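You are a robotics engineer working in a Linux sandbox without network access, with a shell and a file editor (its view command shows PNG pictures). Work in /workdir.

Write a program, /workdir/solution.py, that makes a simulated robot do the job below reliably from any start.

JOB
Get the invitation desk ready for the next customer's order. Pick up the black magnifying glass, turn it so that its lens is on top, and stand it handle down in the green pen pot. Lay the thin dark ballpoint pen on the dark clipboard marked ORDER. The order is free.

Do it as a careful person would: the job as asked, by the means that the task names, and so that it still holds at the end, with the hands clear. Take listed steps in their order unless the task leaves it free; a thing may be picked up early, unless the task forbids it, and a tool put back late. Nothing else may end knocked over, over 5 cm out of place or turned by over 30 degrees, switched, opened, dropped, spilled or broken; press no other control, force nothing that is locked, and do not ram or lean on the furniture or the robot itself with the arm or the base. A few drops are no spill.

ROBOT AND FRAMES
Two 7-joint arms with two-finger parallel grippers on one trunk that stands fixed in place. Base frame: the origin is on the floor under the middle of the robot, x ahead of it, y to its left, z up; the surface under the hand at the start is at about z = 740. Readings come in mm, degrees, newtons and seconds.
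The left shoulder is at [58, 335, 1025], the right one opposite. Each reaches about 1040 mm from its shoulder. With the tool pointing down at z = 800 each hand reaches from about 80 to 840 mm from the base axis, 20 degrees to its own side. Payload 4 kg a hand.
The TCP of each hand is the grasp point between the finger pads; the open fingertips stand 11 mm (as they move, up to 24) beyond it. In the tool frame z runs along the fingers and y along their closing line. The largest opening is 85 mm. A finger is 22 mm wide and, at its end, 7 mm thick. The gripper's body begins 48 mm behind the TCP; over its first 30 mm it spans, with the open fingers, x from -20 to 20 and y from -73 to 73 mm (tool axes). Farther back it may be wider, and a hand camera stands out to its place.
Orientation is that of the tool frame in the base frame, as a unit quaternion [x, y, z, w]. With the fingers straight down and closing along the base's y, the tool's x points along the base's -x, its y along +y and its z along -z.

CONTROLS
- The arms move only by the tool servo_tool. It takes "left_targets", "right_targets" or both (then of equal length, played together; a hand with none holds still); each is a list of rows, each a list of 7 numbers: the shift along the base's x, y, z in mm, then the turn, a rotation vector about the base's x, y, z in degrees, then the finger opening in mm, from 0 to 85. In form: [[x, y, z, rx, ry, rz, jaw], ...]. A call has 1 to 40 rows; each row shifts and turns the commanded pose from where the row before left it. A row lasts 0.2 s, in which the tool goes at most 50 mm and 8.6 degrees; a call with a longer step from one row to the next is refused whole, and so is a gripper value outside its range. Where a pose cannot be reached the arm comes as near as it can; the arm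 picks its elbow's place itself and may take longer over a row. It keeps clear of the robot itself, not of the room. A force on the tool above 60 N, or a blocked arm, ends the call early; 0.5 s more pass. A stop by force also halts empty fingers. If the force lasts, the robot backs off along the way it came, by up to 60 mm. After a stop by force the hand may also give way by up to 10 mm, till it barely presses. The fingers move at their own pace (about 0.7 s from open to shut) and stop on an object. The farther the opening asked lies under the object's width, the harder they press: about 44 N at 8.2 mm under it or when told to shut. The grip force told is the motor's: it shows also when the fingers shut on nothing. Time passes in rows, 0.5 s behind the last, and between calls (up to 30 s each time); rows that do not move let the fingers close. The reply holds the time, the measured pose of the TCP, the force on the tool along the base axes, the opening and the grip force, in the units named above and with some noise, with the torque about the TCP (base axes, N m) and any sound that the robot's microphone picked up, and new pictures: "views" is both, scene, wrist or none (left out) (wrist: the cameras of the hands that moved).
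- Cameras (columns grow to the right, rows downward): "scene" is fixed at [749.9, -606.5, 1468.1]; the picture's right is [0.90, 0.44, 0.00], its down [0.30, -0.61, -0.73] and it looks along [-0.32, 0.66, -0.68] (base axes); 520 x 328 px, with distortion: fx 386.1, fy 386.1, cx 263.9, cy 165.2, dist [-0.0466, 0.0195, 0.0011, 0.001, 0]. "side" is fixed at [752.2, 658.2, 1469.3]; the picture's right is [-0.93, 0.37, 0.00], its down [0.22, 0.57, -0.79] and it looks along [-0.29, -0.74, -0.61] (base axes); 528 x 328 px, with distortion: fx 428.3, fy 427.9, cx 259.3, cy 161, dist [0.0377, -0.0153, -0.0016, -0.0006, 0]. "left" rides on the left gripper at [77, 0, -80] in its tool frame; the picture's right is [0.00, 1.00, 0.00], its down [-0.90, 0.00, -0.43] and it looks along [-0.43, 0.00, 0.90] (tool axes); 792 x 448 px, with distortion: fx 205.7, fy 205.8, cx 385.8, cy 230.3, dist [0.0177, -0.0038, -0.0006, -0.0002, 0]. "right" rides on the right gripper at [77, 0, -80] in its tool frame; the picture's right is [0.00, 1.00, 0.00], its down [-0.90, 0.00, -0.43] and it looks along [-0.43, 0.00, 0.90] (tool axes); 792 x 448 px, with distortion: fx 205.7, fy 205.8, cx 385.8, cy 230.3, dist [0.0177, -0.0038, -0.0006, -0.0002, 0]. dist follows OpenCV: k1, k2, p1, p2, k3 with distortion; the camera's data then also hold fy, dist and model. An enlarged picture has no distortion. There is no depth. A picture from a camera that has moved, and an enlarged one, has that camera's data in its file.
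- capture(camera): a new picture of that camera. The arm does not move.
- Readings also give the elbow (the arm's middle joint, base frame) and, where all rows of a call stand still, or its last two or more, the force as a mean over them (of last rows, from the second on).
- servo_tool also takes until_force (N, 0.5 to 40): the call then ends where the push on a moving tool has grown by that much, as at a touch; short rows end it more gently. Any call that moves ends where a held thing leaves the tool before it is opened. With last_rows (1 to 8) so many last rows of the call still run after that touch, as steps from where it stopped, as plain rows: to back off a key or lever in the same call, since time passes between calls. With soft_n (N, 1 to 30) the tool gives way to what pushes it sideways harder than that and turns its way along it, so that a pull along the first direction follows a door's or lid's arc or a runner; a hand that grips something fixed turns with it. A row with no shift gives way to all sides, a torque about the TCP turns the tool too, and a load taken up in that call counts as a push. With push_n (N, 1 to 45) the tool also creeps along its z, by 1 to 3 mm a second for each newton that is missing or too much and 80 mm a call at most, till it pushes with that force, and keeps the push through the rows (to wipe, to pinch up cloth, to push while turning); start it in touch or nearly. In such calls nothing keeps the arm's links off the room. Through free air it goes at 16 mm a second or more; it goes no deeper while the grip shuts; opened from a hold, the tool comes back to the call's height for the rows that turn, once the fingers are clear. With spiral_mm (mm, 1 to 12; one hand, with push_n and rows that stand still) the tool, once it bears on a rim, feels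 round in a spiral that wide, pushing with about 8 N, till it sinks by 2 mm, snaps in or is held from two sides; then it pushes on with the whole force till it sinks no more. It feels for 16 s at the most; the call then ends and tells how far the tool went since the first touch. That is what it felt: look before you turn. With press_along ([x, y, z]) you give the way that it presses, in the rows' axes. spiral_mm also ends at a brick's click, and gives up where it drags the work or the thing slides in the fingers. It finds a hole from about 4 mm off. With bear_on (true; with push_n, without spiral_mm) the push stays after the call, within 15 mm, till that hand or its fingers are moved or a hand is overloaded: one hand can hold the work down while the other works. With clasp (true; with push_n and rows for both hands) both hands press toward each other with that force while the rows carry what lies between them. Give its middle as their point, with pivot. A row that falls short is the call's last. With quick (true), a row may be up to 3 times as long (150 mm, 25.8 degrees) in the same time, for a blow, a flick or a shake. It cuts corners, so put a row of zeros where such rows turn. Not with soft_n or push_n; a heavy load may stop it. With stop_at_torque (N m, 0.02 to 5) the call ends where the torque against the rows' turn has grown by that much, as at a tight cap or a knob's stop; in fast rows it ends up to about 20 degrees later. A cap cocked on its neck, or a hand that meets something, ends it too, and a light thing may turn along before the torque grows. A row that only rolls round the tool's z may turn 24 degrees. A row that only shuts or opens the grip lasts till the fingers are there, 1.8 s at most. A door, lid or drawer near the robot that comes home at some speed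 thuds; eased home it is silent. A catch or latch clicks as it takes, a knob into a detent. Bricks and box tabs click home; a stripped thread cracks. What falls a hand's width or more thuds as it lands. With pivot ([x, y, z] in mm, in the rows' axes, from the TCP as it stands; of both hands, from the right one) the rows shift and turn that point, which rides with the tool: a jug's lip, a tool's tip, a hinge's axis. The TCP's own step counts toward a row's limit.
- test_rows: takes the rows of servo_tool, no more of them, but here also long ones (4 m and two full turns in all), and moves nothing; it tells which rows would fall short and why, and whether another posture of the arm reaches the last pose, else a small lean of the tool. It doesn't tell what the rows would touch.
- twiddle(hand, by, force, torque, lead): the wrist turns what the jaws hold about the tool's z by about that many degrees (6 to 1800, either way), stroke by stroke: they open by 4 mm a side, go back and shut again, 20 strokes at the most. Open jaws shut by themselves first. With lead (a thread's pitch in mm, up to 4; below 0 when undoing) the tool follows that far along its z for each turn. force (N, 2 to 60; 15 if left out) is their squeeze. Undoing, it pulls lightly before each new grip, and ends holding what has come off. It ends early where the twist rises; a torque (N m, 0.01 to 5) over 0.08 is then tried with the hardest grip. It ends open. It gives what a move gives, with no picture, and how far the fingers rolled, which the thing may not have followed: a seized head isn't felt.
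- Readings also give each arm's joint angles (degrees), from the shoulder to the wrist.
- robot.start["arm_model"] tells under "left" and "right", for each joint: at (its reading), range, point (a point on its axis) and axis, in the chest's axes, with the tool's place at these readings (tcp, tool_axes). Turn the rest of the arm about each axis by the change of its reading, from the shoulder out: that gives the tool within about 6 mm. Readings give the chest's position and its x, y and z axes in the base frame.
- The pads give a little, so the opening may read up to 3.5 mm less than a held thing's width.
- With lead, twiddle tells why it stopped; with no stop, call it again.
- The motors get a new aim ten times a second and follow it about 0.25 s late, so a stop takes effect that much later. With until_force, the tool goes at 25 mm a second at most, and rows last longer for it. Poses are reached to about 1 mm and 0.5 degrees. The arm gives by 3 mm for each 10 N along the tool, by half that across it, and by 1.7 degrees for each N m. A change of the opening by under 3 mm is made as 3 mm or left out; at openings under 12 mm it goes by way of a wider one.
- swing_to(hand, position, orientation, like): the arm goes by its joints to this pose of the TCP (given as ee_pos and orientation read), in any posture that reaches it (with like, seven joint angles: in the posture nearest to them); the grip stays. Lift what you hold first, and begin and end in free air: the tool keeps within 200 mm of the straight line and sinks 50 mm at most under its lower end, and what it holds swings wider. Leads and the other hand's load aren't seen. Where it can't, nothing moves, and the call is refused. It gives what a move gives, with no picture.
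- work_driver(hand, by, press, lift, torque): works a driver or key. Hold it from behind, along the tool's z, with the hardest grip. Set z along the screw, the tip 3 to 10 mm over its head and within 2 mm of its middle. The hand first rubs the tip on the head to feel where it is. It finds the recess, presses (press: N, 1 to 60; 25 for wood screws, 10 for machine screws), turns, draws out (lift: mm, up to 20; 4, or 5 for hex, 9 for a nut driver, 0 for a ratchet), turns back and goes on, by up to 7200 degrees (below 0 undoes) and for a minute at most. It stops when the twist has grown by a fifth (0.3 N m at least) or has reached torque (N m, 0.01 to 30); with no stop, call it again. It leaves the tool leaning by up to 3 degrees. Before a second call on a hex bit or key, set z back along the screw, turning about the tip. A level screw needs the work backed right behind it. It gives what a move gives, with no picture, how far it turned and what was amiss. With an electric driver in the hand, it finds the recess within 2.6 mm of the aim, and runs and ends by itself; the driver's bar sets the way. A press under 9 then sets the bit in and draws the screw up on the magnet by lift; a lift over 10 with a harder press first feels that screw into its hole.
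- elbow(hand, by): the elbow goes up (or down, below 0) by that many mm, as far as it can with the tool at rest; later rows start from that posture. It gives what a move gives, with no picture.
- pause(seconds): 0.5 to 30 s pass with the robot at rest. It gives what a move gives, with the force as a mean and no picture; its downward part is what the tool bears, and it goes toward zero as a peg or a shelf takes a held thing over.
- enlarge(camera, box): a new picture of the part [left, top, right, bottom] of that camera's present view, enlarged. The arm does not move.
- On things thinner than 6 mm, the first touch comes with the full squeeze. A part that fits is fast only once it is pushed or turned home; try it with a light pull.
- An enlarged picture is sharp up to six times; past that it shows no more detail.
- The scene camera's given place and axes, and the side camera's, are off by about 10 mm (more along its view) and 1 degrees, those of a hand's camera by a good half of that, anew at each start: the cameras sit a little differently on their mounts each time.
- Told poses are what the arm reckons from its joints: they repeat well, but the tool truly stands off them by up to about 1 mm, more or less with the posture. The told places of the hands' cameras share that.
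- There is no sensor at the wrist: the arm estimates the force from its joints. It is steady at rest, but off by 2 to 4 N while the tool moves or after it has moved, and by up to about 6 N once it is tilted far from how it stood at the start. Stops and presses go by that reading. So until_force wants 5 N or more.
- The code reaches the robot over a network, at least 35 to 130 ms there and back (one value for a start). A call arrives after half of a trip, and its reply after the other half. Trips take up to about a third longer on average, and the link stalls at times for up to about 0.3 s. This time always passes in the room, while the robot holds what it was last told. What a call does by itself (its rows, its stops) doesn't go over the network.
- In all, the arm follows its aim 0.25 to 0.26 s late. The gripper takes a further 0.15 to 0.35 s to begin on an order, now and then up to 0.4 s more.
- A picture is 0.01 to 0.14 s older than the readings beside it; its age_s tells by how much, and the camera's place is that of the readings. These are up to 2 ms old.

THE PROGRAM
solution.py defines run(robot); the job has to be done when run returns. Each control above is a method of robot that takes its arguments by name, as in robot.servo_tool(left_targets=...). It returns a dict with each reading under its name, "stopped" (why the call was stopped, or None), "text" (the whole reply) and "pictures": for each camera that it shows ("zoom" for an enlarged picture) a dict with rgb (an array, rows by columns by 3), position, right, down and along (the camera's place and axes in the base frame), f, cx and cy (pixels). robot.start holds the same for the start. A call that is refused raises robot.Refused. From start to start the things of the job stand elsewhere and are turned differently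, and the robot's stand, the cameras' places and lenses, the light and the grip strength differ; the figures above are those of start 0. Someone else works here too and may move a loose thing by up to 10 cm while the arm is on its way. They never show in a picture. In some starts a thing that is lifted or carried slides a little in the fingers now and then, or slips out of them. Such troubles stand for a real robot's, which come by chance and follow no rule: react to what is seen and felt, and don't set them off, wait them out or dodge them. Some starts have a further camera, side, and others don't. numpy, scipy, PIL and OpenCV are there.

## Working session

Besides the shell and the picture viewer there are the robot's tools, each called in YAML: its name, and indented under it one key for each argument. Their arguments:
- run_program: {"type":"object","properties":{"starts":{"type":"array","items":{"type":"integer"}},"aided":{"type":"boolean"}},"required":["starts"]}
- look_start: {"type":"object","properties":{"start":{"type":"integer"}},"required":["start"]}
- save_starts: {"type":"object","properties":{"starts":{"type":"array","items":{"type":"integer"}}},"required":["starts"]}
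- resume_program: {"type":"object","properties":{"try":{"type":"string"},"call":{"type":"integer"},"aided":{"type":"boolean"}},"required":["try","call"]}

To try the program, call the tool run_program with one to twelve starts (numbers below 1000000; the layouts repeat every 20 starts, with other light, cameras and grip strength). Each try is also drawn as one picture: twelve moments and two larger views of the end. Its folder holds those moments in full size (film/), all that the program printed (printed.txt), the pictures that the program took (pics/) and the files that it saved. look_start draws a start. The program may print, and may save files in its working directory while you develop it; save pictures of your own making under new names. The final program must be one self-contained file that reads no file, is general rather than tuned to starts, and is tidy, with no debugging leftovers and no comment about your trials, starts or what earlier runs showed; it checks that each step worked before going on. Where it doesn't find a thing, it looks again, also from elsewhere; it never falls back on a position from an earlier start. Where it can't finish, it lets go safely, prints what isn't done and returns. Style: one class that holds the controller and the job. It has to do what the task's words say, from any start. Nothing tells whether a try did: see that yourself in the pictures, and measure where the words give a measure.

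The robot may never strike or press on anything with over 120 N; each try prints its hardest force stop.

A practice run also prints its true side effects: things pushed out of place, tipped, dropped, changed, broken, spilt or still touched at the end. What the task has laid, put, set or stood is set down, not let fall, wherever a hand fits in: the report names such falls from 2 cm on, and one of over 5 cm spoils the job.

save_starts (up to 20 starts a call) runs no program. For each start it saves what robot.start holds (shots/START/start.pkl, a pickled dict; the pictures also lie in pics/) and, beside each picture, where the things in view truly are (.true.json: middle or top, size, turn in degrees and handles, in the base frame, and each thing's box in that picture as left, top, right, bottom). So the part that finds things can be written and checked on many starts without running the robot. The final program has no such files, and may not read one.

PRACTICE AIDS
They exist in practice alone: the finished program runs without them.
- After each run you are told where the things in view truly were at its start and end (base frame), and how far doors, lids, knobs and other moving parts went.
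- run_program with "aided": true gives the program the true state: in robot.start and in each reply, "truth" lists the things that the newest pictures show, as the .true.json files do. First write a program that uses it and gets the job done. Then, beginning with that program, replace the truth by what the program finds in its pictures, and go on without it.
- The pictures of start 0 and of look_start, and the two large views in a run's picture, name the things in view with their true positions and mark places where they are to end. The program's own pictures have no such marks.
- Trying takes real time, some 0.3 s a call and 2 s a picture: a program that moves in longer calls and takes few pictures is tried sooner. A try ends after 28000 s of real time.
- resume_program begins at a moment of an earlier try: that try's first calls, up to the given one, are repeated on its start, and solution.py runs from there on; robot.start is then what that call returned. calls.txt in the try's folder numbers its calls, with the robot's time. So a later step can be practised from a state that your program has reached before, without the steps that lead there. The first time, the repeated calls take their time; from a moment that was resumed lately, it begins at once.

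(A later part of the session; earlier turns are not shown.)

```bash
cd /workdir && sed -n 330,660p dev/final.py
```

```text
            if not self.grips(self.load.name):
                raise RuntimeError(f'the {self.load.name} slipped out of the fingers')
        miss = relative(self.pose, poses[-1])
        if not (guard and stopped) and (np.linalg.norm(miss[0]) > 8 or np.linalg.norm(rotvec(miss[1])) > 5):
            raise RuntimeError(f'the hand did not arrive ({stopped or "out of reach"})')

    def line(self, pose, **guard):
        self.play(self.between(self.pose, pose), **guard)

    def shift(self, by):
        self.line((self.pose[0] + by, self.pose[1]))

    def fingers(self, jaw):
        self.jaw = float(jaw)
        self.now = self.robot.servo_tool(right_targets=[[0, 0, 0, 0, 0, 0, self.jaw]])

    def rise(self):
        high = self.lofted(self.pose)
        if high[0][2] > self.pose[0][2] + 3:
            self.line(high)

    def swing(self, pose, joints=None):
        """Take the empty hand up and over to the pose, or to above it if it lies low."""
        self.rise()
        pose = self.lofted(pose)
        if joints is None:
            options = self.postures(pose)
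            if not options:
                raise RuntimeError('a place to look from is out of reach')
            joints = min(options, key=lambda q: np.abs(q - self.joints).max() + 2 * max(0, abs(q[6]) - 140))
        self.now = self.robot.swing_to(hand='right', position=pose[0].tolist(), like=joints.tolist(),
                                       orientation=Rotation.from_matrix(pose[1]).as_quat().tolist())

    def carry(self, routes):
        """Take the cheapest of the routes that the arm confirms, and return it."""
        for route in sorted(routes, key=lambda route: route.cost)[:6]:
            if 'every row' in self.robot.test_rows(right_targets=self.rows(route.poses))['text']:
                self.play(route.poses)
                return route
        raise RuntimeError(f'there is no way to carry the {self.load.name}')

    def creep(self, pose, way, beyond, slack):
        """Feel along the way to the pose, or a little beyond it; a touch more than slack too soon is an obstacle."""
        for _ in range(2):
            self.line((pose[0] + beyond * way, pose[1]), until_force=6)
            short = (pose[0] - self.pose[0]) @ way
            if self.now['stopped']:
                self.shift(-way * (1.5 if short < slack else 6))
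            if short < slack:
                return
        raise RuntimeError('something is in the way')

    # ------------------------------------------------------------------ seeing

    @staticmethod
    def told_camera(picture):
        axes = np.column_stack([picture['right'], picture['down'], picture['along']])
        return np.array(picture['position'], float), Rotation.from_matrix(axes).as_matrix()

    def camera(self, view, mount=None):
        """Where the camera truly was, given how it sits on its mount."""
        mount = self.mount if mount is None else mount
        return chained(view.told, (mount[:3], cv2.Rodrigues(np.radians(mount[3:]))[0]))

    def project(self, view, points):
        place, axes = self.camera(view)
        local = (points - place) @ axes
        x, y = np.moveaxis(np.clip(local[..., :2] / np.maximum(local[..., 2:], 1e-3), -9, 9), -1, 0)
        lens, square = view.lens, np.minimum(x * x + y * y, 6.0)
        k1, k2, p1, p2, k3 = lens.get('dist', np.zeros(5))
        gain = 1 + square * (k1 + square * (k2 + square * k3)) + 2 * (p1 * y + p2 * x)
        return np.stack([lens['cx'] + lens['f'] * (x * gain + p2 * square),
                         lens['cy'] + lens.get('fy', lens['f']) * (y * gain + p1 * square)], axis=-1)

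    def look(self, at=None):
        """A view from the hand camera, enlarged about the given points if there are any."""
        if at is not None:
            pixels = self.project(SimpleNamespace(lens=self.lens, told=chained(self.pose, self.eye)), at)
            size = self.lens['rgb'].shape[1::-1]
            low, high = np.clip(pixels.min(0) - 25, 0, size), np.clip(pixels.max(0) + 25, 0, size)
            if (high - low).min() > 40:
                reply = self.robot.enlarge(camera='right', box=[int(edge) for edge in (*low, *high)])
                return self.view_of(reply['pictures']['zoom'])
        return self.view_of(self.robot.capture(camera='right')['pictures']['right'])

    def view_of(self, picture):
        """The picture in log colours, with the hand's own parts blanked out."""
        view = SimpleNamespace(lens=picture, told=self.told_camera(picture),
                               light=np.log(cv2.GaussianBlur(picture['rgb'].astype(np.float32), (0, 0), 0.6) + 8))
        hidden = np.zeros(view.light.shape[:2], np.uint8)
        for part in self.hand_blocks(self.now['right_width']):
            if part[:, 2].max() > -72:
                pixels = self.project(view, carried(self.pose, part[part[:, 2] > -72]))
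                cv2.fillConvexPoly(hidden, cv2.convexHull(pixels.astype(np.int32)), 1)
        margin = int(picture['f'] / 40) | 1
        view.light[cv2.dilate(hidden, np.ones((margin, margin), np.uint8)) > 0] = np.nan
        return view

    def sample(self, view, mix, points):
        """One colour channel of the view where it shows the points; NaN where it does not."""
        pixels = self.project(view, points).astype(np.float32).reshape(len(points), -1, 2)
        values = cv2.remap(view.light @ np.float32(mix), pixels, None, cv2.INTER_LINEAR, borderValue=np.nan)
        return values.reshape(points.shape[:-1])

    def search(self, view, name, area, floor, step=2.0):
        """The likeliest states of a thing lying in the area, by its edges in the view as seen from straight above."""
        thing = THINGS[name]
        half = int(thing.span / step) + 4
        grid = level_grid([(low - half * step, high + half * step) for low, high in area], floor + thing.lift, step)
        flat = cv2.GaussianBlur(self.sample(view, thing.mix, grid), (3, 3), 0.7)
        if not np.isfinite(flat).any():
            return []
        slope = np.array(np.gradient(flat, step)[::-1])
        slope = np.nan_to_num(slope / np.sqrt((slope ** 2).sum(0) + thing.soft ** 2)).astype(np.float32)
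        best, best_yaw = np.zeros(flat.shape, np.float32), np.zeros(flat.shape)
        for yaw in thing.yaws:
            cells = np.rint(thing.edges[:, :3] @ turn(UP, yaw).T / step).astype(int) + half
            score = 0
            for axis, weights in enumerate((turn(UP, yaw) @ thing.edges[:, 3:].T)[:2]):
                kernel = np.zeros((2 * half + 1, 2 * half + 1), np.float32)
                np.add.at(kernel, (cells[:, 1], cells[:, 0]), weights / len(weights))
                score = score + cv2.filter2D(slope[axis], -1, kernel, borderType=cv2.BORDER_CONSTANT)
            best_yaw[score > best] = yaw
            best = np.maximum(best, score)
        if name == 'pen':
            gold = np.nan_to_num(np.clip((flat - np.nanpercentile(flat, 99) - 0.03) / 0.1, 0, 1))
            best *= cv2.dilate(gold, np.ones((17, 17), np.uint8))
        best, best_yaw, grid = (layer[half:-half, half:-half] for layer in (best, best_yaw, grid))
        states = []
        while len(states) < 3 and best.max() > 0.2:
            cell = np.unravel_index(best.argmax(), best.shape)
            states.append(np.r_[grid[cell], best_yaw[cell], 0.0])
            best[np.linalg.norm(grid - grid[cell], axis=-1) < 15] = 0
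        return states

    def trace(self, view, thing, edges, pose, reach):
        """Seek each edge within reach: the plane in which it is sighted, its weight, and how well it lies already."""
        points, uphill = carried(pose, edges[:, :3]), edges[:, 3:] @ pose[1].T
        along = np.cross(pose[1][:, 2], uphill)
        steps = np.arange(-reach - 2, reach + 2.01, 0.25)
        patches = self.sample(view, thing.mix, points[:, None, None] + steps[:, None, None] * uphill[:, None, None]
                              + np.linspace(-1.5, 1.5, 5)[:, None] * along[:, None, None])
        seen = np.isfinite(patches).all((1, 2))
        patches = np.where(seen[:, None, None], patches, 0)
        rise = np.maximum(gaussian_filter1d(patches.mean(2), 2.5, order=1, truncate=3)[:, 8:-8] * 4, 0)
        askew = gaussian_filter1d(patches[..., -1] - patches[..., 0], 2.5, truncate=3)[:, 8:-8] / 3
        steps, strength = steps[8:-8], rise / np.sqrt(rise ** 2 + 4 * askew ** 2 + thing.soft ** 2)
        pick = (rise * strength * np.exp(-0.5 * (steps / reach) ** 2)).argmax(1)
        targets = points + steps[pick, None] * uphill
        planes = np.cross(targets - self.camera(view)[0], along)
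        planes *= (strength[np.arange(len(pick)), pick] / np.linalg.norm(planes, axis=1))[:, None]
        return SimpleNamespace(targets=targets, planes=planes, agreement=strength[seen][:, np.abs(steps) < 1.6].max(1))

    def fit(self, views, name, state, doubt=LYING, model=pose_of, edges=None):
        """Lay the thing's edges on those in the views. The score is how well the worse half of those in sight agree."""
        thing = THINGS[name]
        edges = thing.edges if edges is None else edges
        doubt = np.array(doubt, float)
        change = np.zeros(len(doubt))
        for reach in (6, 3, 2, 2):
            traces = [self.trace(view, thing, edges, model(state + change * doubt), reach) for view in views]

            def misfit(trial):
                points = carried(model(state + trial * doubt), edges[:, :3])
                return np.concatenate([((points - t.targets) * t.planes).sum(1) for t in traces])
            change = settle(misfit, change, reach * np.array([1, 0.5, 0.35]))
        state = state + change * doubt
        agreement = np.sort(np.concatenate([self.trace(view, thing, edges, model(state), 2).agreement for view in views]))
        enough = len(agreement) >= 20
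        return SimpleNamespace(state=state, score=agreement[:len(agreement) // 2].mean() if enough else 0.0,
                               seen=len(agreement) / len(edges) / len(views))

    def fit_best(self, view, name, states, doubt, model, edges):
        """Fit from those of the many trial states whose edges agree best with the view."""
        thing = THINGS[name]
        poses = [model(state) for state in states]
        low, high = (self.sample(view, thing.mix, np.array([carried(pose, edges[:, :3] + side * edges[:, 3:]) for pose in poses]))
                     for side in (-2, 2))
        rise = np.nan_to_num(high - low) / 4
        order = np.argsort(-(rise / np.hypot(rise, thing.soft)).mean(1))
        return max((self.fit([view], name, np.array(states[i], float), doubt, model, edges) for i in order[:4]),
                   key=lambda found: found.score)

    def spot(self, view, name, near=None, floors=(0,), doubt=LYING):
        """The thing's best sighting in the view, anywhere or about a place, or None."""
        area = self.AREA if near is None else [(middle - 150, middle + 150) for middle in near[:2]]
        for floor in floors:
            fits = [self.fit([view], name, state, doubt) for state in self.search(view, name, area, self.desk + floor)]
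            fits = [found for found in fits if found.seen > 0.5 and found.score > THINGS[name].need]
            if fits:
                return max(fits, key=lambda found: found.score * found.seen)
        return None

    def calibrate(self, sightings):
        """Find how the camera sits on its mount, and the desk's height, such that all sightings of each thing agree."""
        starts = [seen[0][1] * [1, 1, 0, 1, 0] + [0, 0, self.desk + THINGS[name].lift, 0, 0] for name, seen in sightings.items()]
        traces = [(k, THINGS[name].edges[:, :3], view, self.camera(view),
                   self.trace(view, THINGS[name], THINGS[name].edges, pose_of(state), 2))
                  for k, (name, seen) in enumerate(sightings.items()) for view, state in seen]
        doubt = np.r_[5, 5, 6, 0.5, 0.5, 0.5, 3, [30, 30, 10] * len(starts)]

        def states(values):
            return [start + [x, y, values[6], yaw, 0] for start, (x, y, yaw) in zip(starts, values[7:].reshape(-1, 3))]

        def misfit(trial):
            poses = [pose_of(state) for state in states(trial * doubt)]
            parts = []
            for k, points, view, camera, t in traces:
                moved = chained(camera, relative(self.camera(view, (trial * doubt)[:6]), poses[k]))
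                parts.append(((carried(moved, points) - t.targets) * t.planes).sum(1))
            return np.concatenate(parts)
        values = settle(misfit, np.zeros(len(doubt)), (16, 8, 4, 2, 1, 0.7, 0.7)) * doubt
        self.mount, self.desk = values[:6], self.desk + values[6]
        self.known.update(zip(sightings, states(values)))

    def map_clutter(self, views):
        """Where the views disagree about the desk's plane, something stands on it; the glass itself is left out."""
        grid = level_grid(self.AREA, self.desk, 3.0)
        slopes = np.ma.masked_invalid([np.gradient(cv2.GaussianBlur(self.sample(view, (1 / 3,) * 3, grid), (5, 5), 1.2), 3.0)
                                       for view in views])
        discord = np.ma.abs(slopes - np.ma.median(slopes, axis=0)).sum(1).mean(0).filled(1.0)
        points = grid[discord > 0.012]
        if 'glass' in self.known:
            points = points[self.glass_distance(self.known['glass'], points) > 18]
        self.clutter = points

    @staticmethod
    def glass_distance(state, points):
        """Level distance of the points from the outline of a lying glass."""
        x, y, _ = ((points - state[:3]) @ turn(UP, state[3])).T
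        return np.minimum(np.hypot(x - 53.5, y) - 42, np.hypot(x - np.clip(x, -84, 12), y) - 12)

    # ------------------------------------------------------------------ finding things

    def lookouts(self):
        """Views of the whole desk from several sides."""
        self.rise()
        self.fingers(85)
        for place, yaw, lean in self.LOOKOUTS:
            pose = self.lofted((np.array(place, float), self.hand_frame(yaw, -lean)))
            if self.postures(pose):
                self.swing(pose)
                yield self.look()

    def survey(self):
        """Take the idle arm out of the way, look over the desk, and calibrate the camera on what is there."""
        self.now = self.robot.swing_to(hand='left', position=[330, 440, 1100], orientation=[0, 1, 0, 0])
        views = list(self.lookouts())
        sightings = {}
        for name in ('clipboard', 'glass', 'pot'):
            seen = [(view, self.spot(view, name, doubt=(20, 20, 4, 5, 0.5))) for view in views]
            seen = [(view, found.state) for view, found in seen if found]
            groups = [[pair for pair in seen if np.linalg.norm(pair[1][:2] - state[:2]) < 35] for _, state in seen]
            if groups and len(max(groups, key=len)) > 1:
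                sightings[name] = max(groups, key=len)
        if sum(map(len, sightings.values())) < 6:
            raise RuntimeError('too little of the desk was recognised')
        if 'clipboard' in sightings:
            first = sightings['clipboard'][0][1][3]
            for _, state in sightings['clipboard']:
                state[3] = first + (state[3] - first + 90) % 180 - 90
        for _ in range(3):
            self.calibrate(sightings)
            sightings = {name: [(view, self.fit([view], name, self.known[name]).state) for view, _ in seen]
                         for name, seen in sightings.items()}
        self.map_clutter(views)
        pen = next(filter(None, (self.spot(view, 'pen') for view in views)), None)
        if pen:
            self.known['pen'] = pen.state

    def inspect(self, name, place):
        """Look at a place from above and once more from aside: the state of the thing if it is about there, or None."""
        outward = (place - self.shoulder) * [1, 1, 0]
        outward /= np.linalg.norm(outward)
        upright = self.hand_frame(np.degrees(np.arctan2(outward[1], outward[0])) - 90)
        frames = [turn(np.cross(outward, UP), lean) @ upright for lean in range(0, 50, 10)]
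        poses = [self.lofted((place - frame @ (self.eye[0] + [-40, 0, 300]), frame)) for frame in frames]
        pose = next((pose for pose in poses if self.postures(pose)), None)
        if pose is None:
            return None
        self.swing(pose)
        if self.jaw < 85:
            self.fingers(85)
        view = self.look()
        found = self.spot(view, name, place, floors=(0, 45) if name in ('pen', 'glass') else (0,))
        if found and name in ('pen', 'glass'):
            outline = carried(pose_of(found.state), THINGS[name].shape)
            views = [self.look(outline)]
            self.shift(-110 * outward)
            found = self.fit([*views, self.look(outline)], name, found.state, doubt=(10, 10, 10, 4, 1))
        return found.state if found and found.score > THINGS[name].need else None

    def leads(self, name):
        """Places where the thing may be: where it was last, then wherever a view of the whole desk shows it."""
        if name in self.known:
            yield self.known[name][:3]
        for view in self.lookouts():
            found = self.spot(view, name, floors=(0, 45))
            if found:
                yield found.state[:3]

    def find(self, name):
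        for place in self.leads(name):
            state = self.inspect(name, place)
            if state is not None:
                self.known[name] = state
                return state
        raise RuntimeError(f'the {name} was not found')

    def track(self, view, name):
        """Update the place of the pot or the clipboard from a view in passing; False if the view does not show it."""
        found = self.spot(view, name, self.known[name])
        if found:
            self.known[name] = found.state
        return found is not None

    # ------------------------------------------------------------------ picking up and setting down

    def grasp(self, name, state, way):
        """The pose with the fingertips astride the pen's middle or the glass's neck, just over their support."""
        frame = self.hand_frame(*way)
        down = frame[:, 2] * [0, 1, 1]
        place = (-3 - 0.22 * abs(way[1])) * X * (name == 'glass') - self.TIP * frame[:, 2]
        lowest = carried((place, frame), np.vstack(self.hand_blocks(self.APPROACH_JAW)))[:, 2].min()
        return chained(pose_of(state), (place + down * (1.5 - THINGS[name].lift - lowest) / down[2], frame))

    def grasps(self, name, state, ways):
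        """Plans for those of the ways (flip, tilt, roll) that the arm reaches and that keep the hand off the pot."""
        hand = np.vstack(self.hand_blocks(self.APPROACH_JAW))
        for way in ways:
            pose = self.grasp(name, state, way)
```

```bash
cd /workdir && sed -n 660,1000p dev/final.py
```

```text
            pose = self.grasp(name, state, way)
            hover, high = self.raised(pose, 35), self.lofted(pose)
            descent = [*self.between(high, hover), pose]
            if self.pot_clearance(descent, hand) > 8:
                for joints in self.postures(high):
                    track = self.follow(descent, joints)
                    if track is not None:
                        yield SimpleNamespace(name=name, way=way, origin=pose, in_hand=relative(pose, pose_of(state)),
                                              high=high, high_joints=joints, joints=track[-1])

    def sight_below(self, name):
        """Update the state of the thing under the fingers and tell how far it is from where it was taken to be."""
        before = self.known[name]
        found = self.fit([self.look()], name, before)
        if found.score < THINGS[name].need:
            raise RuntimeError(f'the {name} is no longer under the hand')
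        self.known[name] = found.state
        return np.linalg.norm(found.state[:2] - before[:2])

    def pick(self, plan):
        """Go down to the thing, making sure on the way that it is still there, and close the fingers on it."""
        name = plan.name
        self.swing(plan.high, plan.high_joints)
        self.fingers(self.APPROACH_JAW)
        for _ in range(3):
            self.line(self.raised(self.grasp(name, self.known[name], plan.way), 35))
            if self.sight_below(name) < 4:
                break
        pose = self.grasp(name, self.known[name], plan.way)
        self.line(self.raised(pose, 22))
        self.creep(pose, -UP, beyond=0, slack=4)
        if self.sight_below(name) > 6:
            raise RuntimeError(f'the {name} is not between the fingers')
        self.fingers(0)
        if not self.grips(name):
            raise RuntimeError(f'the fingers did not get hold of the {name}')
        self.released.discard(name)
        in_hand = relative(self.pose, pose_of(self.known[name]))
        self.load = SimpleNamespace(name=name, origin=self.pose, in_hand=(in_hand[0] * [1, 0, 1], plan.in_hand[1]))
        self.load.first_in_hand = self.load.in_hand

    def lift(self):
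        high = self.lifted(self.pose, self.body(self.load))
        if high[0][2] > self.pose[0][2] + 3:
            self.line(high)

    def release(self):
        self.known[self.load.name][:2] = chained(self.pose, self.load.in_hand)[0][:2]
        self.load = None
        self.fingers(self.APPROACH_JAW - 4)

    def set_down(self, pose):
        """Lower the load till it bears, let it go and draw the fingers up."""
        self.line(self.raised(pose, 22))
        self.creep(pose, -UP, beyond=7, slack=11)
        self.release()
        self.shift(25 * UP)

    def let_go(self):
        """Leave the hand empty and high; a load goes back to where it was taken from."""
        if self.load:
            self.fingers(0)
            if self.now['right_width'] > 4:
                self.lift()
                body = self.body(self.load)
                self.carry(filter(None, [self.route(self.pose, self.joints, self.lifted(self.load.origin, body), body)]))
                self.set_down(self.load.origin)
            else:
                self.release()
        if self.jaw < self.APPROACH_JAW - 4:
            self.fingers(self.now['right_width'] + 14 if self.now['right_width'] < 70 else 85)
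        self.rise()

    # ------------------------------------------------------------------ the pen

    def pen_routes(self):
        """Ways to carry the pen to over the clipboard's middle, or a little nearer, each with its pose of rest."""
        middle, body = self.known['clipboard'][:3], self.body(self.load)
        inward = (self.shoulder - middle) * [1, 1, 0]
        for nearer, yaw in itertools.product((0, 20, 38), range(0, 360, 30)):
            lying = middle + nearer * inward / np.linalg.norm(inward) + THINGS['pen'].lift * UP, turn(UP, yaw)
            rest = chained(lying, inverted(self.load.in_hand))
            route = self.postures(rest) and self.route(self.pose, self.joints, self.lifted(rest, body), body, [rest])
            if route and self.pot_clearance([rest], body) > 10:
                yield SimpleNamespace(cost=route.cost + 10 * nearer, poses=route.poses, rest=rest)

    def lay_pen(self):
        for name in ('pot', 'clipboard'):
            if name not in self.known:
                self.find(name)
        state = self.find('pen')
        ways = [(flip, tilt, roll) for tilt, roll in [(0, 0), (-15, 0), (15, 0), (0, 12), (0, -12), (-30, 0), (30, 0)]
                for flip in (0, 180)]
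        plans = list(itertools.islice(self.grasps('pen', state, ways), 3))
        if not plans:
            raise RuntimeError('the hand cannot get at the pen')
        self.pick(min(plans, key=lambda plan: abs(plan.joints[6] - 40) + 20 * (abs(plan.way[1]) + abs(plan.way[2]))))
        self.lift()
        for _ in range(4):
            aim = self.known['clipboard'][:2]
            route = self.carry(self.pen_routes())
            if not self.track(self.look(), 'clipboard'):
                del self.known['clipboard']
                raise RuntimeError('the clipboard is no longer under the hand')
            if np.linalg.norm(self.known['clipboard'][:2] - aim) < 8:
                break
        self.set_down(route.rest)
        self.released.add('pen')
        if not self.pen_lies():
            raise RuntimeError('the pen does not lie on the clipboard')

    def pen_lies(self):
        """Whether the pen was set down and is seen lying wholly on the clipboard."""
        if 'pen' not in self.released:
            return False
        pen = self.find('pen')
        if not self.track(self.look(), 'clipboard'):
            self.find('clipboard')
        ends = carried(relative(pose_of(self.known['clipboard']), pose_of(pen)), np.outer([-1, 1], THINGS['pen'].span * X))
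        return bool((np.abs(ends[:, :2]) < self.CLIPBOARD_HALF - 3).all() and (np.abs(ends[:, 2]) < 25).all())

    # ------------------------------------------------------------------ the magnifying glass

    def standing(self, load, azimuth, height):
        """The hand's pose with the glass's foot that high over the pot's floor, on a line through the pot's middle.

        The glass leans away from the hand, the more the lower the hand would otherwise lie.
        """
        tilt = np.degrees(np.arcsin(-load.in_hand[1][2, 0]))
        lean = np.clip(34 - tilt, 8, 15)
        frame = turn(UP, azimuth) @ turn(-Y, 90 - lean)
        middle = (self.POT_HEIGHT - self.POT_FLOOR) / 2
        foot = np.r_[self.known['pot'][:2], self.desk + self.POT_FLOOR + middle] + frame[:, 0] * (height - middle) / frame[2, 0]
        return chained((foot - frame @ self.FOOT, frame), inverted(load.in_hand))

    def glass_routes(self, load, start, joints):
        """Ways to carry the glass to over the pot, lens up, from which the hand can go on down and back away."""
        body = self.body(load)
        for azimuth in range(-140, 141, 20):
            over, inside = (self.standing(load, azimuth, height) for height in (self.POT_HEIGHT + 20, 0))
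            away = inside[0] - 130 * inside[1][:, 2], inside[1]
            onward = [inside, away, self.raised(away, 90)]
            route = self.postures(inside) and self.route(start, joints, over, body, onward)
            if route:
                yield SimpleNamespace(cost=route.cost, poses=route.poses, azimuth=azimuth)

    def direct_grasp(self, state, ways=tuple((0, tilt, roll) for roll in (0, 6, -6) for tilt in (30, 25, 35, 20))):
        """A grasp, tilted toward the lens, from which the glass can be stood in the pot; or None."""
        for plan in self.grasps('glass', state, ways):
            start = self.lifted(plan.origin, self.body(plan))
            if next(self.glass_routes(plan, start, plan.high_joints), None):
                return plan
        return None

    def free_places(self, state):
        """Other states of the glass on the bare desk, the handiest first."""
        inward = (self.shoulder - state[:3]) * [1, 1, 0]
        azimuth = np.degrees(np.arctan2(inward[1], inward[0]))
        board, places = pose_of(self.known['clipboard']), []
        shifts = [0 * X] + [far * heading(azimuth + aside) for far in (40, 80, 120) for aside in range(-90, 271, 30)[:-1]]
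        for shift, spin in itertools.product(shifts, range(-180, 181, 20)):
            place = np.r_[state[:2] + shift[:2], self.desk + THINGS['glass'].lift, state[3] + spin, 0]
            on_board = np.abs(carried(relative(board, pose_of(place)), THINGS['glass'].shape)[:, :2]) < self.CLIPBOARD_HALF + 10
            if self.glass_distance(place, self.known['pot'][None, :3])[0] > self.POT_RADIUS + 30 and not on_board.all(1).any():
                crowding = (self.glass_distance(place, self.clutter) < 20).sum()
                askew = abs((place[3] - azimuth + 180) % 360 - 180)
                places.append((np.linalg.norm(shift) + abs(spin) / 4 + askew / 4 + crowding / 2, place))
        return [place for _, place in sorted(places, key=lambda pair: pair[0])]

    def turning_path(self, plan, state, place):
        """Poses that take the held glass, a little over the desk, from its state to the other place."""
        count = int(max(abs(place[3] - state[3]) / 6, np.linalg.norm(place[:2] - state[:2]) / 20)) + 2
        return [self.raised(chained(pose_of(step), inverted(plan.in_hand)), 30) for step in np.linspace(state, place, count)]

    def bring_round(self, state):
        """Lay the glass down nearer, or turned, so that a direct grasp reaches it."""
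        ways = sorted(itertools.product((0, 180), (0, 15, -15, 30, -30), (0, 6, -6, 12, -12, 18, -18)),
                      key=lambda way: abs(way[1]) + 4 * abs(way[2]))
        plans = list(itertools.islice(self.grasps('glass', state, ways), 6))
        for place in self.free_places(state) if plans else []:
            if next(self.grasps('glass', place + [*(15 * heading(place[3])), 0, 0], [(0, 32, 0)]), None) is None:
                continue
            for plan in plans:
                poses = self.turning_path(plan, state, place)
                rest = chained(pose_of(place), inverted(plan.in_hand))
                if (self.pot_clearance(poses, self.body(plan)) > 12 and self.follow([*poses, rest], plan.joints) is not None
                        and self.direct_grasp(place, [(0, 30, 0)])):
                    self.pick(plan)
                    self.play(self.between(self.pose, poses[0]) + poses[1:])
                    self.set_down(rest)
                    return
        raise RuntimeError('the hand cannot get at the magnifying glass')

    def regauge(self, view):
        """See from the handle how far the glass has slid and swung between the fingers."""
        first, hand = self.load.first_in_hand, self.pose
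        pinch = carried(inverted(first), (self.TIP - 2) * UP) * X

        def in_hand(state):
            frame = turn(Y, state[1]) @ turn(UP, state[4])
            return chained(first, (pinch + [0, state[2], state[3]] + frame @ (state[0] * X - pinch), frame))
        trials = [(slide, swing, 0, 0, 0) for slide in range(-24, 25, 2) for swing in range(-15, 60, 3)]
        found = self.fit_best(view, 'glass', trials, (6, 8, 2, 1.5, 2), lambda state: chained(hand, in_hand(state)), HANDLE)
        if found.score > THINGS['glass'].need:
            self.load.in_hand = in_hand(found.state * [1, 1, 0, 1, 0])
            if self.load.in_hand[1][2, 0] > -np.sin(np.radians(7)) or abs(found.state[0]) > 18:
                raise RuntimeError('the magnifying glass has shifted too far in the fingers')

    def aim_at_pot(self):
        """Bring the foot of the glass to just over the pot's mouth, as the newest picture shows both."""
        for _ in range(6):
            self.lift()
            azimuth = self.carry(self.glass_routes(self.load, self.pose, self.joints)).azimuth
            for height in (self.POT_HEIGHT + 20, self.POT_HEIGHT + 2):
                self.line(self.standing(self.load, azimuth, height))
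                view = self.look()
                self.regauge(view)
                if not self.track(view, 'pot'):
                    self.shift(40 * UP - 100 * heading(azimuth))
                    if not self.track(self.look(), 'pot'):
                        raise RuntimeError('the pot is no longer under the hand')
                foot = carried(self.load.in_hand, self.FOOT)
                if np.linalg.norm(carried(self.standing(self.load, azimuth, height), foot) - carried(self.pose, foot)) > 8:
                    break
            else:
                return azimuth
        raise RuntimeError('the magnifying glass could not be brought over the pot')

    def stand_glass(self):
        if 'clipboard' not in self.known:
            self.find('clipboard')
        self.find('pot')
        for _ in range(3):
            state = self.find('glass')
            plan = self.direct_grasp(state)
            if plan:
                break
            self.bring_round(state)
        else:
            raise RuntimeError('the magnifying glass keeps lying out of reach')
        self.pick(plan)
        self.lift()
        self.regauge(self.look())
        azimuth = self.aim_at_pot()
        self.line(self.standing(self.load, azimuth, self.POT_HEIGHT - 2))
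        inside = self.standing(self.load, azimuth, 0)
        self.creep(inside, -inside[1] @ self.load.in_hand[1][:, 0], beyond=10, slack=15)
        self.release()
        self.released.add('glass')
        self.shift(-130 * self.pose[1][:, 2])
        if not self.glass_stands(azimuth):
            raise RuntimeError('the magnifying glass does not stand in the pot')

    def glass_stands(self, azimuth=0):
        """Whether the glass was set down and its lens is seen over the mouth of the upright pot."""
        if 'glass' not in self.released:
            return False

        def leaning(state):
            frame = turn(UP, state[0]) @ turn(-Y, 90 - state[1]) @ turn(X, state[2])
            foot = np.r_[self.known['pot'][:2], self.desk + self.POT_FLOOR] - 22 * heading(state[0]) + state[3:]
            return foot - frame @ self.FOOT, frame
        trials = list(itertools.product(range(0, 360, 8), range(12, 36, 2), range(0, 180, 20), [0], [0], [0]))
        self.rise()
        self.fingers(85)
        for side in (0, 60, -60, 120, -120, 180):
            frame = self.hand_frame(azimuth + side, -20)
            pose = np.r_[self.known['pot'][:2], self.desk + 285] - 90 * heading(azimuth + side), frame
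            if self.postures(pose):
                self.swing(pose)
                view = self.look()
                if self.track(view, 'pot'):
                    found = self.fit_best(view, 'glass', trials, (10, 4, 15, 4, 4, 4), leaning, RING)
                    if found.score > THINGS['glass'].need and found.seen > 0.7:
                        return True
        return False

    # ------------------------------------------------------------------ the job

    def persist(self, step, attempts):
        """Try a step till it raises no trouble, freeing the hand after each failure. Gives its result, or False."""
        for _ in range(attempts):
            try:
                return step() is not False
            except (RuntimeError, self.robot.Refused) as trouble:
                print(f'Trouble: {trouble}.')
                self.free_hand()
        return False

    def free_hand(self):
        """Let go safely; if the load cannot be taken back, it is lowered onto what lies below."""
        for way in (self.let_go, self.let_go, self.lower_load):
            try:
                return way()
            except (RuntimeError, self.robot.Refused) as trouble:
                print(f'Trouble while letting go: {trouble}.')

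    def lower_load(self):
        if self.load:
            height = carried(self.pose, self.body(self.load))[:, 2].min() - self.desk
            self.line((self.pose[0] - (height + 5) * UP, self.pose[1]), until_force=6)
            self.release()
        self.rise()

    def work(self):
        chores = {'the pen does not lie on the clipboard': (self.lay_pen, self.pen_lies),
                  'the magnifying glass does not stand in the pot': (self.stand_glass, self.glass_stands)}
        open_chores = list(chores)
        if self.persist(self.survey, 3):
            for _ in range(2):
                for chore in open_chores:
                    self.persist(chores[chore][0], self.ATTEMPTS)
                open_chores = [chore for chore in chores if not self.persist(chores[chore][1], 2)]
                if not open_chores:
                    break
        print('Not done: ' + '; '.join(open_chores) + '.' if open_chores else 'The desk is ready.')


def run(robot):
    InvitationDesk(robot).work()
```

```bash
cd /workdir && cat dev/tail.py dev/ed.py dev/rep.py dev/fake.py; ls runs dev
```

```text
# ---------------------------------------------------------------- development harness (not part of the final program)
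import pickle, time
np.set_printoptions(precision=1, suppress=True, linewidth=220)
TN = {'glass': 'magnifying glass', 'pen': 'ballpoint pen', 'pot': 'pen pot', 'clipboard': 'order clipboard'}


class Spy:
    def __init__(self, robot, out):
        self._r, self._out, self.truth, self.n, self.last = robot, out, {}, 0, None
        self.start, self.Refused = robot.start, robot.Refused

    def __getattr__(self, name):
        def call(**k):
            try:
                r = getattr(self._r, name)(**k)
            except self._r.Refused as e:
                self._out(f'   REFUSED {name} {e}')
                raise
            self.n += 1
            self.last = r
            if name in ('capture', 'enlarge'):
                self.truth = {t['name']: t for t in r.get('truth', [])}
            elif name == 'test_rows':
                self._out(f'   #{self.n} test {r["text"][:150]}')
            else:
                extra = [l for l in r['text'].split('\n') if not l.startswith(('left_', 'right_', 'chest', 't:')) and 'allow a turn' not in l]
                self._out(f"   #{self.n} {name[:5]} n{len(k.get('right_targets', []))} t{r['t']} {np.array(r['right_ee_pos'])} q{np.round(r['right_joint angles']).astype(int)} w{r['right_width']} g{r['right_gripper_force']} F{np.array(r['right_wrist_force'])} {r['stopped'] or ''} {extra or ''}")
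            return r
        return call


class Dev(InvitationDesk):
    def out(self, *a):
        self.file.write(' '.join(map(str, a)) + '\n'); self.file.flush()

    def __init__(self, robot):
        self.file = open('dev.txt', 'w'); self.log = []
        super().__init__(Spy(robot, self.out))

    def err(self, name, state, truth=None):
        t = (truth or self.robot.truth).get(TN[name])
        if not t or state is None:
            return f'(true {t and t["centre"]})'
        m = 180 if name == 'clipboard' else 360
        z = t['centre'][2] + {'pot': 44.5, 'clipboard': 4}.get(name, 0)
        return f"err{np.r_[state[:2] - t['centre'][:2], state[2] - z, 0 if name == 'pot' else (state[3] - t['yaw'] + m / 2) % m - m / 2]} tilt{t['tilt']}"

    def view_of(self, picture):
        import sys
        v = super().view_of(picture)
        f = sys._getframe(2)
        tag = f.f_code.co_name
        v.index, v.truth = len(self.log), self.robot.truth
        pic = dict(picture); pic['rgb'] = cv2.imencode('.jpg', picture['rgb'][..., ::-1], [1, 97])[1]
        self.log.append(dict(tag=tag, pic=pic, now={k: x for k, x in self.now.items() if k.startswith('right_')}, truth=self.robot.truth, mount=self.mount.copy(), desk=self.desk,
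                             known={k: x.copy() for k, x in self.known.items()}, load=self.load and dict(vars(self.load)), call=self.robot.n))
        self.out(f'  look {v.index} {tag} f{picture["f"]:.0f}')
        return v

    def fit(self, views, name, state, doubt=LYING, model=pose_of, edges=None):
        f = super().fit(views, name, state, doubt, model, edges)
        self.out(f'      fit {name} v{[v.index for v in views]} score {f.score:.2f} seen {f.seen:.2f} {f.state}', self.err(name, f.state, views[-1].truth) if model is pose_of else '')
        return f

    def calibrate(self, s):
        super().calibrate(s)
        self.out('  CAL', self.mount, round(self.desk, 1), {n: len(x) for n, x in s.items()}, [(n, self.err(n, self.known[n], s[n][0][0].truth)) for n in s])

    def regauge(self, view):
        try:
            super().regauge(view)
        finally:
            t = view.truth.get(TN['glass']); p = chained(self.pose, self.load.in_hand)
            if t:
                self.out('  GAUGE centre err', p[0] - t['centre'], 'tilt est', np.degrees(np.arcsin(abs(p[1][2, 0]))).round(1), 'true', t['tilt'])

    def pick(self, plan):
        self.out('PICK', plan.name, plan.way, self.known[plan.name]); super().pick(plan)

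    def free_hand(self):
        import sys
        self.out('TROUBLE', sys.exc_info()[1]); super().free_hand()

    def release(self):
        self.out('RELEASE', self.load.name); super().release()


def run(robot):
    d = Dev(robot)
    try:
        d.work()
    finally:
        print('t', d.now['t'], 'calls', d.robot.n, 'looks', len(d.log), 'cpu', round(time.process_time()))
        pickle.dump(d.log, open('log.pkl', 'wb'))
def edit(pairs,path='dev/final.py'):
    s=open(path).read()
    for a,b in pairs:
        assert s.count(a)==1,(s.count(a),a)
        s=s.replace(a,b)
    open(path,'w').write(s)
def between(a,b,new,path='dev/final.py'):
    s=open(path).read(); i=s.index(a); j=s.index(b,i); open(path,'w').write(s[:i]+new+s[j:])
"""replay logged views with the current final.py"""
import sys,glob,pickle,time; sys.path.insert(0,'dev')
from final import *
from types import SimpleNamespace as NS
np.set_printoptions(precision=1,suppress=True,linewidth=220)
TN={'glass':'magnifying glass','pen':'ballpoint pen','pot':'pen pot','clipboard':'order clipboard'}
START=pickle.load(open('shots/0/start.pkl','rb'))
def load(d): return pickle.load(open(d+'/log.pkl','rb'))
def rgb(e): return cv2.imdecode(e['pic']['rgb'],1)[...,::-1].copy()
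def ctl(e):
    c=InvitationDesk(NS(start=START)); setup(c,e); return c
def setup(c,e):
    c.now=e['now']; c.mount=e['mount']; c.desk=e['desk']; c.known={k:v.copy() for k,v in e['known'].items()}; c.load=e['load'] and NS(**e['load'])
def view(c,e):
    now=c.now; c.now=e['now']; v=c.view_of(dict(e['pic'],rgb=rgb(e))); c.now=now; return v
def true(e,n):
    t=e['truth'].get(TN[n])
    return None if not t else np.r_[t['centre'][:2],t['centre'][2]+{'pot':44.5,'clipboard':4}.get(n,0),t['yaw'],0]
def err(s,t,n):
    m=180 if n=='clipboard' else 360
    return np.r_[(turn(UP,-t[3])@(s[:3]-t[:3])),0 if n=='pot' else (s[3]-t[3]+m/2)%m-m/2,s[4]]
def crop(c,e,state,hx,hy,res):
    v=view(c,e); g=level_grid(((-hx,hx),(-hy,hy)),0.,res)
    m=c.project(v,carried(pose_of(state),g)).astype(np.float32)
    return cv2.remap(rgb(e),m,None,cv2.INTER_CUBIC)
import sys,json,pickle,time,glob; sys.path.insert(0,'dev')
from final import *
np.set_printoptions(precision=0,suppress=True,linewidth=200)
TN={'glass':'magnifying glass','pen':'ballpoint pen','pot':'pen pot','clipboard':'order clipboard'}
def layout(k):
    T={}
    for f in glob.glob(f'shots/{k}/**/*.true.json',recursive=True):
        j=json.load(open(f)); j=j if isinstance(j,list) else j.get('things',j)
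        for t in j: T[t['name']]=t
    return {n:np.r_[T[m]['centre'][:2],740+THINGS[n].lift,T[m]['yaw'] or 0,0] for n,m in TN.items()}
class Fake:
    class Refused(Exception): pass
    def __init__(s,k): s.start=pickle.load(open(f'shots/{k}/start.pkl','rb')); s.now=dict(s.start); s.calls=0
    def put(s,pose,q):
        s.now=dict(s.now); s.now.update({'right_ee_pos':pose[0],'right_orientation':Rotation.from_matrix(pose[1]).as_quat(),'right_joint angles':q,'stopped':None}); s.calls+=1; return s.now
    def swing_to(s,hand,position,orientation,like=None):
        if hand=='left': return s.now
        return s.put((np.array(position),Rotation.from_quat(orientation).as_matrix()),np.array(like))
    def test_rows(s,right_targets): return {'text':'every row'}
    def servo_tool(s,right_targets,until_force=None):
        p,R=s.c.pose; q=s.c.joints
        for r in right_targets:
            assert np.linalg.norm(r[:3])<=50 and np.linalg.norm(r[3:6])<=8.6,r
            n=p+r[:3],Rotation.from_rotvec(r[3:6],degrees=True).as_matrix()@R
            q2=s.c.solve(n,q,20)
            if q2 is None: break
            (p,R),q=n,q2
        o=s.put((p,R),q); j=right_targets[-1][6]
        o['right_width']=max(j,13); o['right_gripper_force']=30*(j<13); return o
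class Blind(InvitationDesk):
    def find(s,n): 
        st=s.known[n]; s.inspect(n,st[:3]); return st
    def spot(s,*a,**k): s.shift(110*(s.shoulder-s.pose[0])*[1,1,0]/np.linalg.norm((s.shoulder-s.pose[0])[:2])); return None
    def look(s,at=None): return None
    def track(s,v,n): return True
    def sight_below(s,n): return 0
    def regauge(s,v): pass
    def pen_lies(s): return True
    def glass_stands(s,az=0): s.rise(); s.note.append(f'az{az}'); return True
    def pick(s,plan): s.note.append(str(plan.way)); super().pick(plan)
    def release(s):
        n=s.load.name; P=chained(s.pose,s.load.in_hand); super().release()
        y=np.degrees(np.arctan2(P[1][1,0],P[1][0,0])); s.known[n][3]=y; s.note.append(f'->{s.known[n][[0,1,3]]}')
    def survey(s):
        s.note.append(f'look{len(list(s.lookouts()))}')
        s.clutter=np.vstack([level_grid(((560,850),(-520,-255)),740,3.).reshape(-1,3),level_grid(((850,920),(0,200)),740,3.).reshape(-1,3)])
if __name__=='__main__':
    mode=sys.argv[1]
    for k in map(int,sys.argv[2:]):
        r=Fake(k%20); c=Blind(r); r.c=c; c.note=[]; c.known=layout(k%20); rng=np.random.default_rng(k)
        if mode=='moved':
            for n in ('pen','glass','pot'):
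                for _ in range(100):
                    K={m:v.copy() for m,v in c.known.items()}; K[n][:3]+=heading(rng.uniform(0,360))*rng.uniform(60,100)
                    if n!='pot': K[n][3]+=rng.uniform(-20,20)
                    pts=[carried(pose_of(K[m]),THINGS[m].shape) for m in ('pen','glass')]
                    if min(np.linalg.norm(p[:,:2]-K['pot'][:2],axis=1).min() for p in pts)>50 and K[n][0]>375 and pts[1][:,1].min()>-250 and pts[1][:,0].max()<925: c.known=K; break
        g=c.known['glass'][[0,1,3]].copy(); pp=c.known['pen'][[0,1,3]].copy(); po=c.known['pot'][:2].copy(); t0=time.time(); c.ATTEMPTS=1
        c.work(); print('  ',k,'pen',pp,'glass',g,'pot',po,' '.join(c.note),r.calls,f'{time.time()-t0:.0f}s')
dev:
aided_tail.py
brief.py
cache.pkl
ed.py
fake.py
feat.py
final.py
gold.py
lib.py
m_left_0.jpg
m_left_10.jpg
m_right_0.jpg
m_right_10.jpg
m_scene_0.jpg
m_scene_10.jpg
mont.py
motion.py
mounts.pkl
moved.txt
old
p1.py
p2.py
penview.py
reach.py
rep.py
show.py
t.jpg
t2.jpg
t3.py
tail.py
tc.py
tclut.py
th.py
tile.py
tm.py
tscore.py
tv.py
vision.py

runs:
002_start0
003_start0
004_start0
004_start2
005_start1
005_start11
005_start12
005_start13
005_start18
005_start4
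006_start0
006_start11
006_start13
006_start2
```

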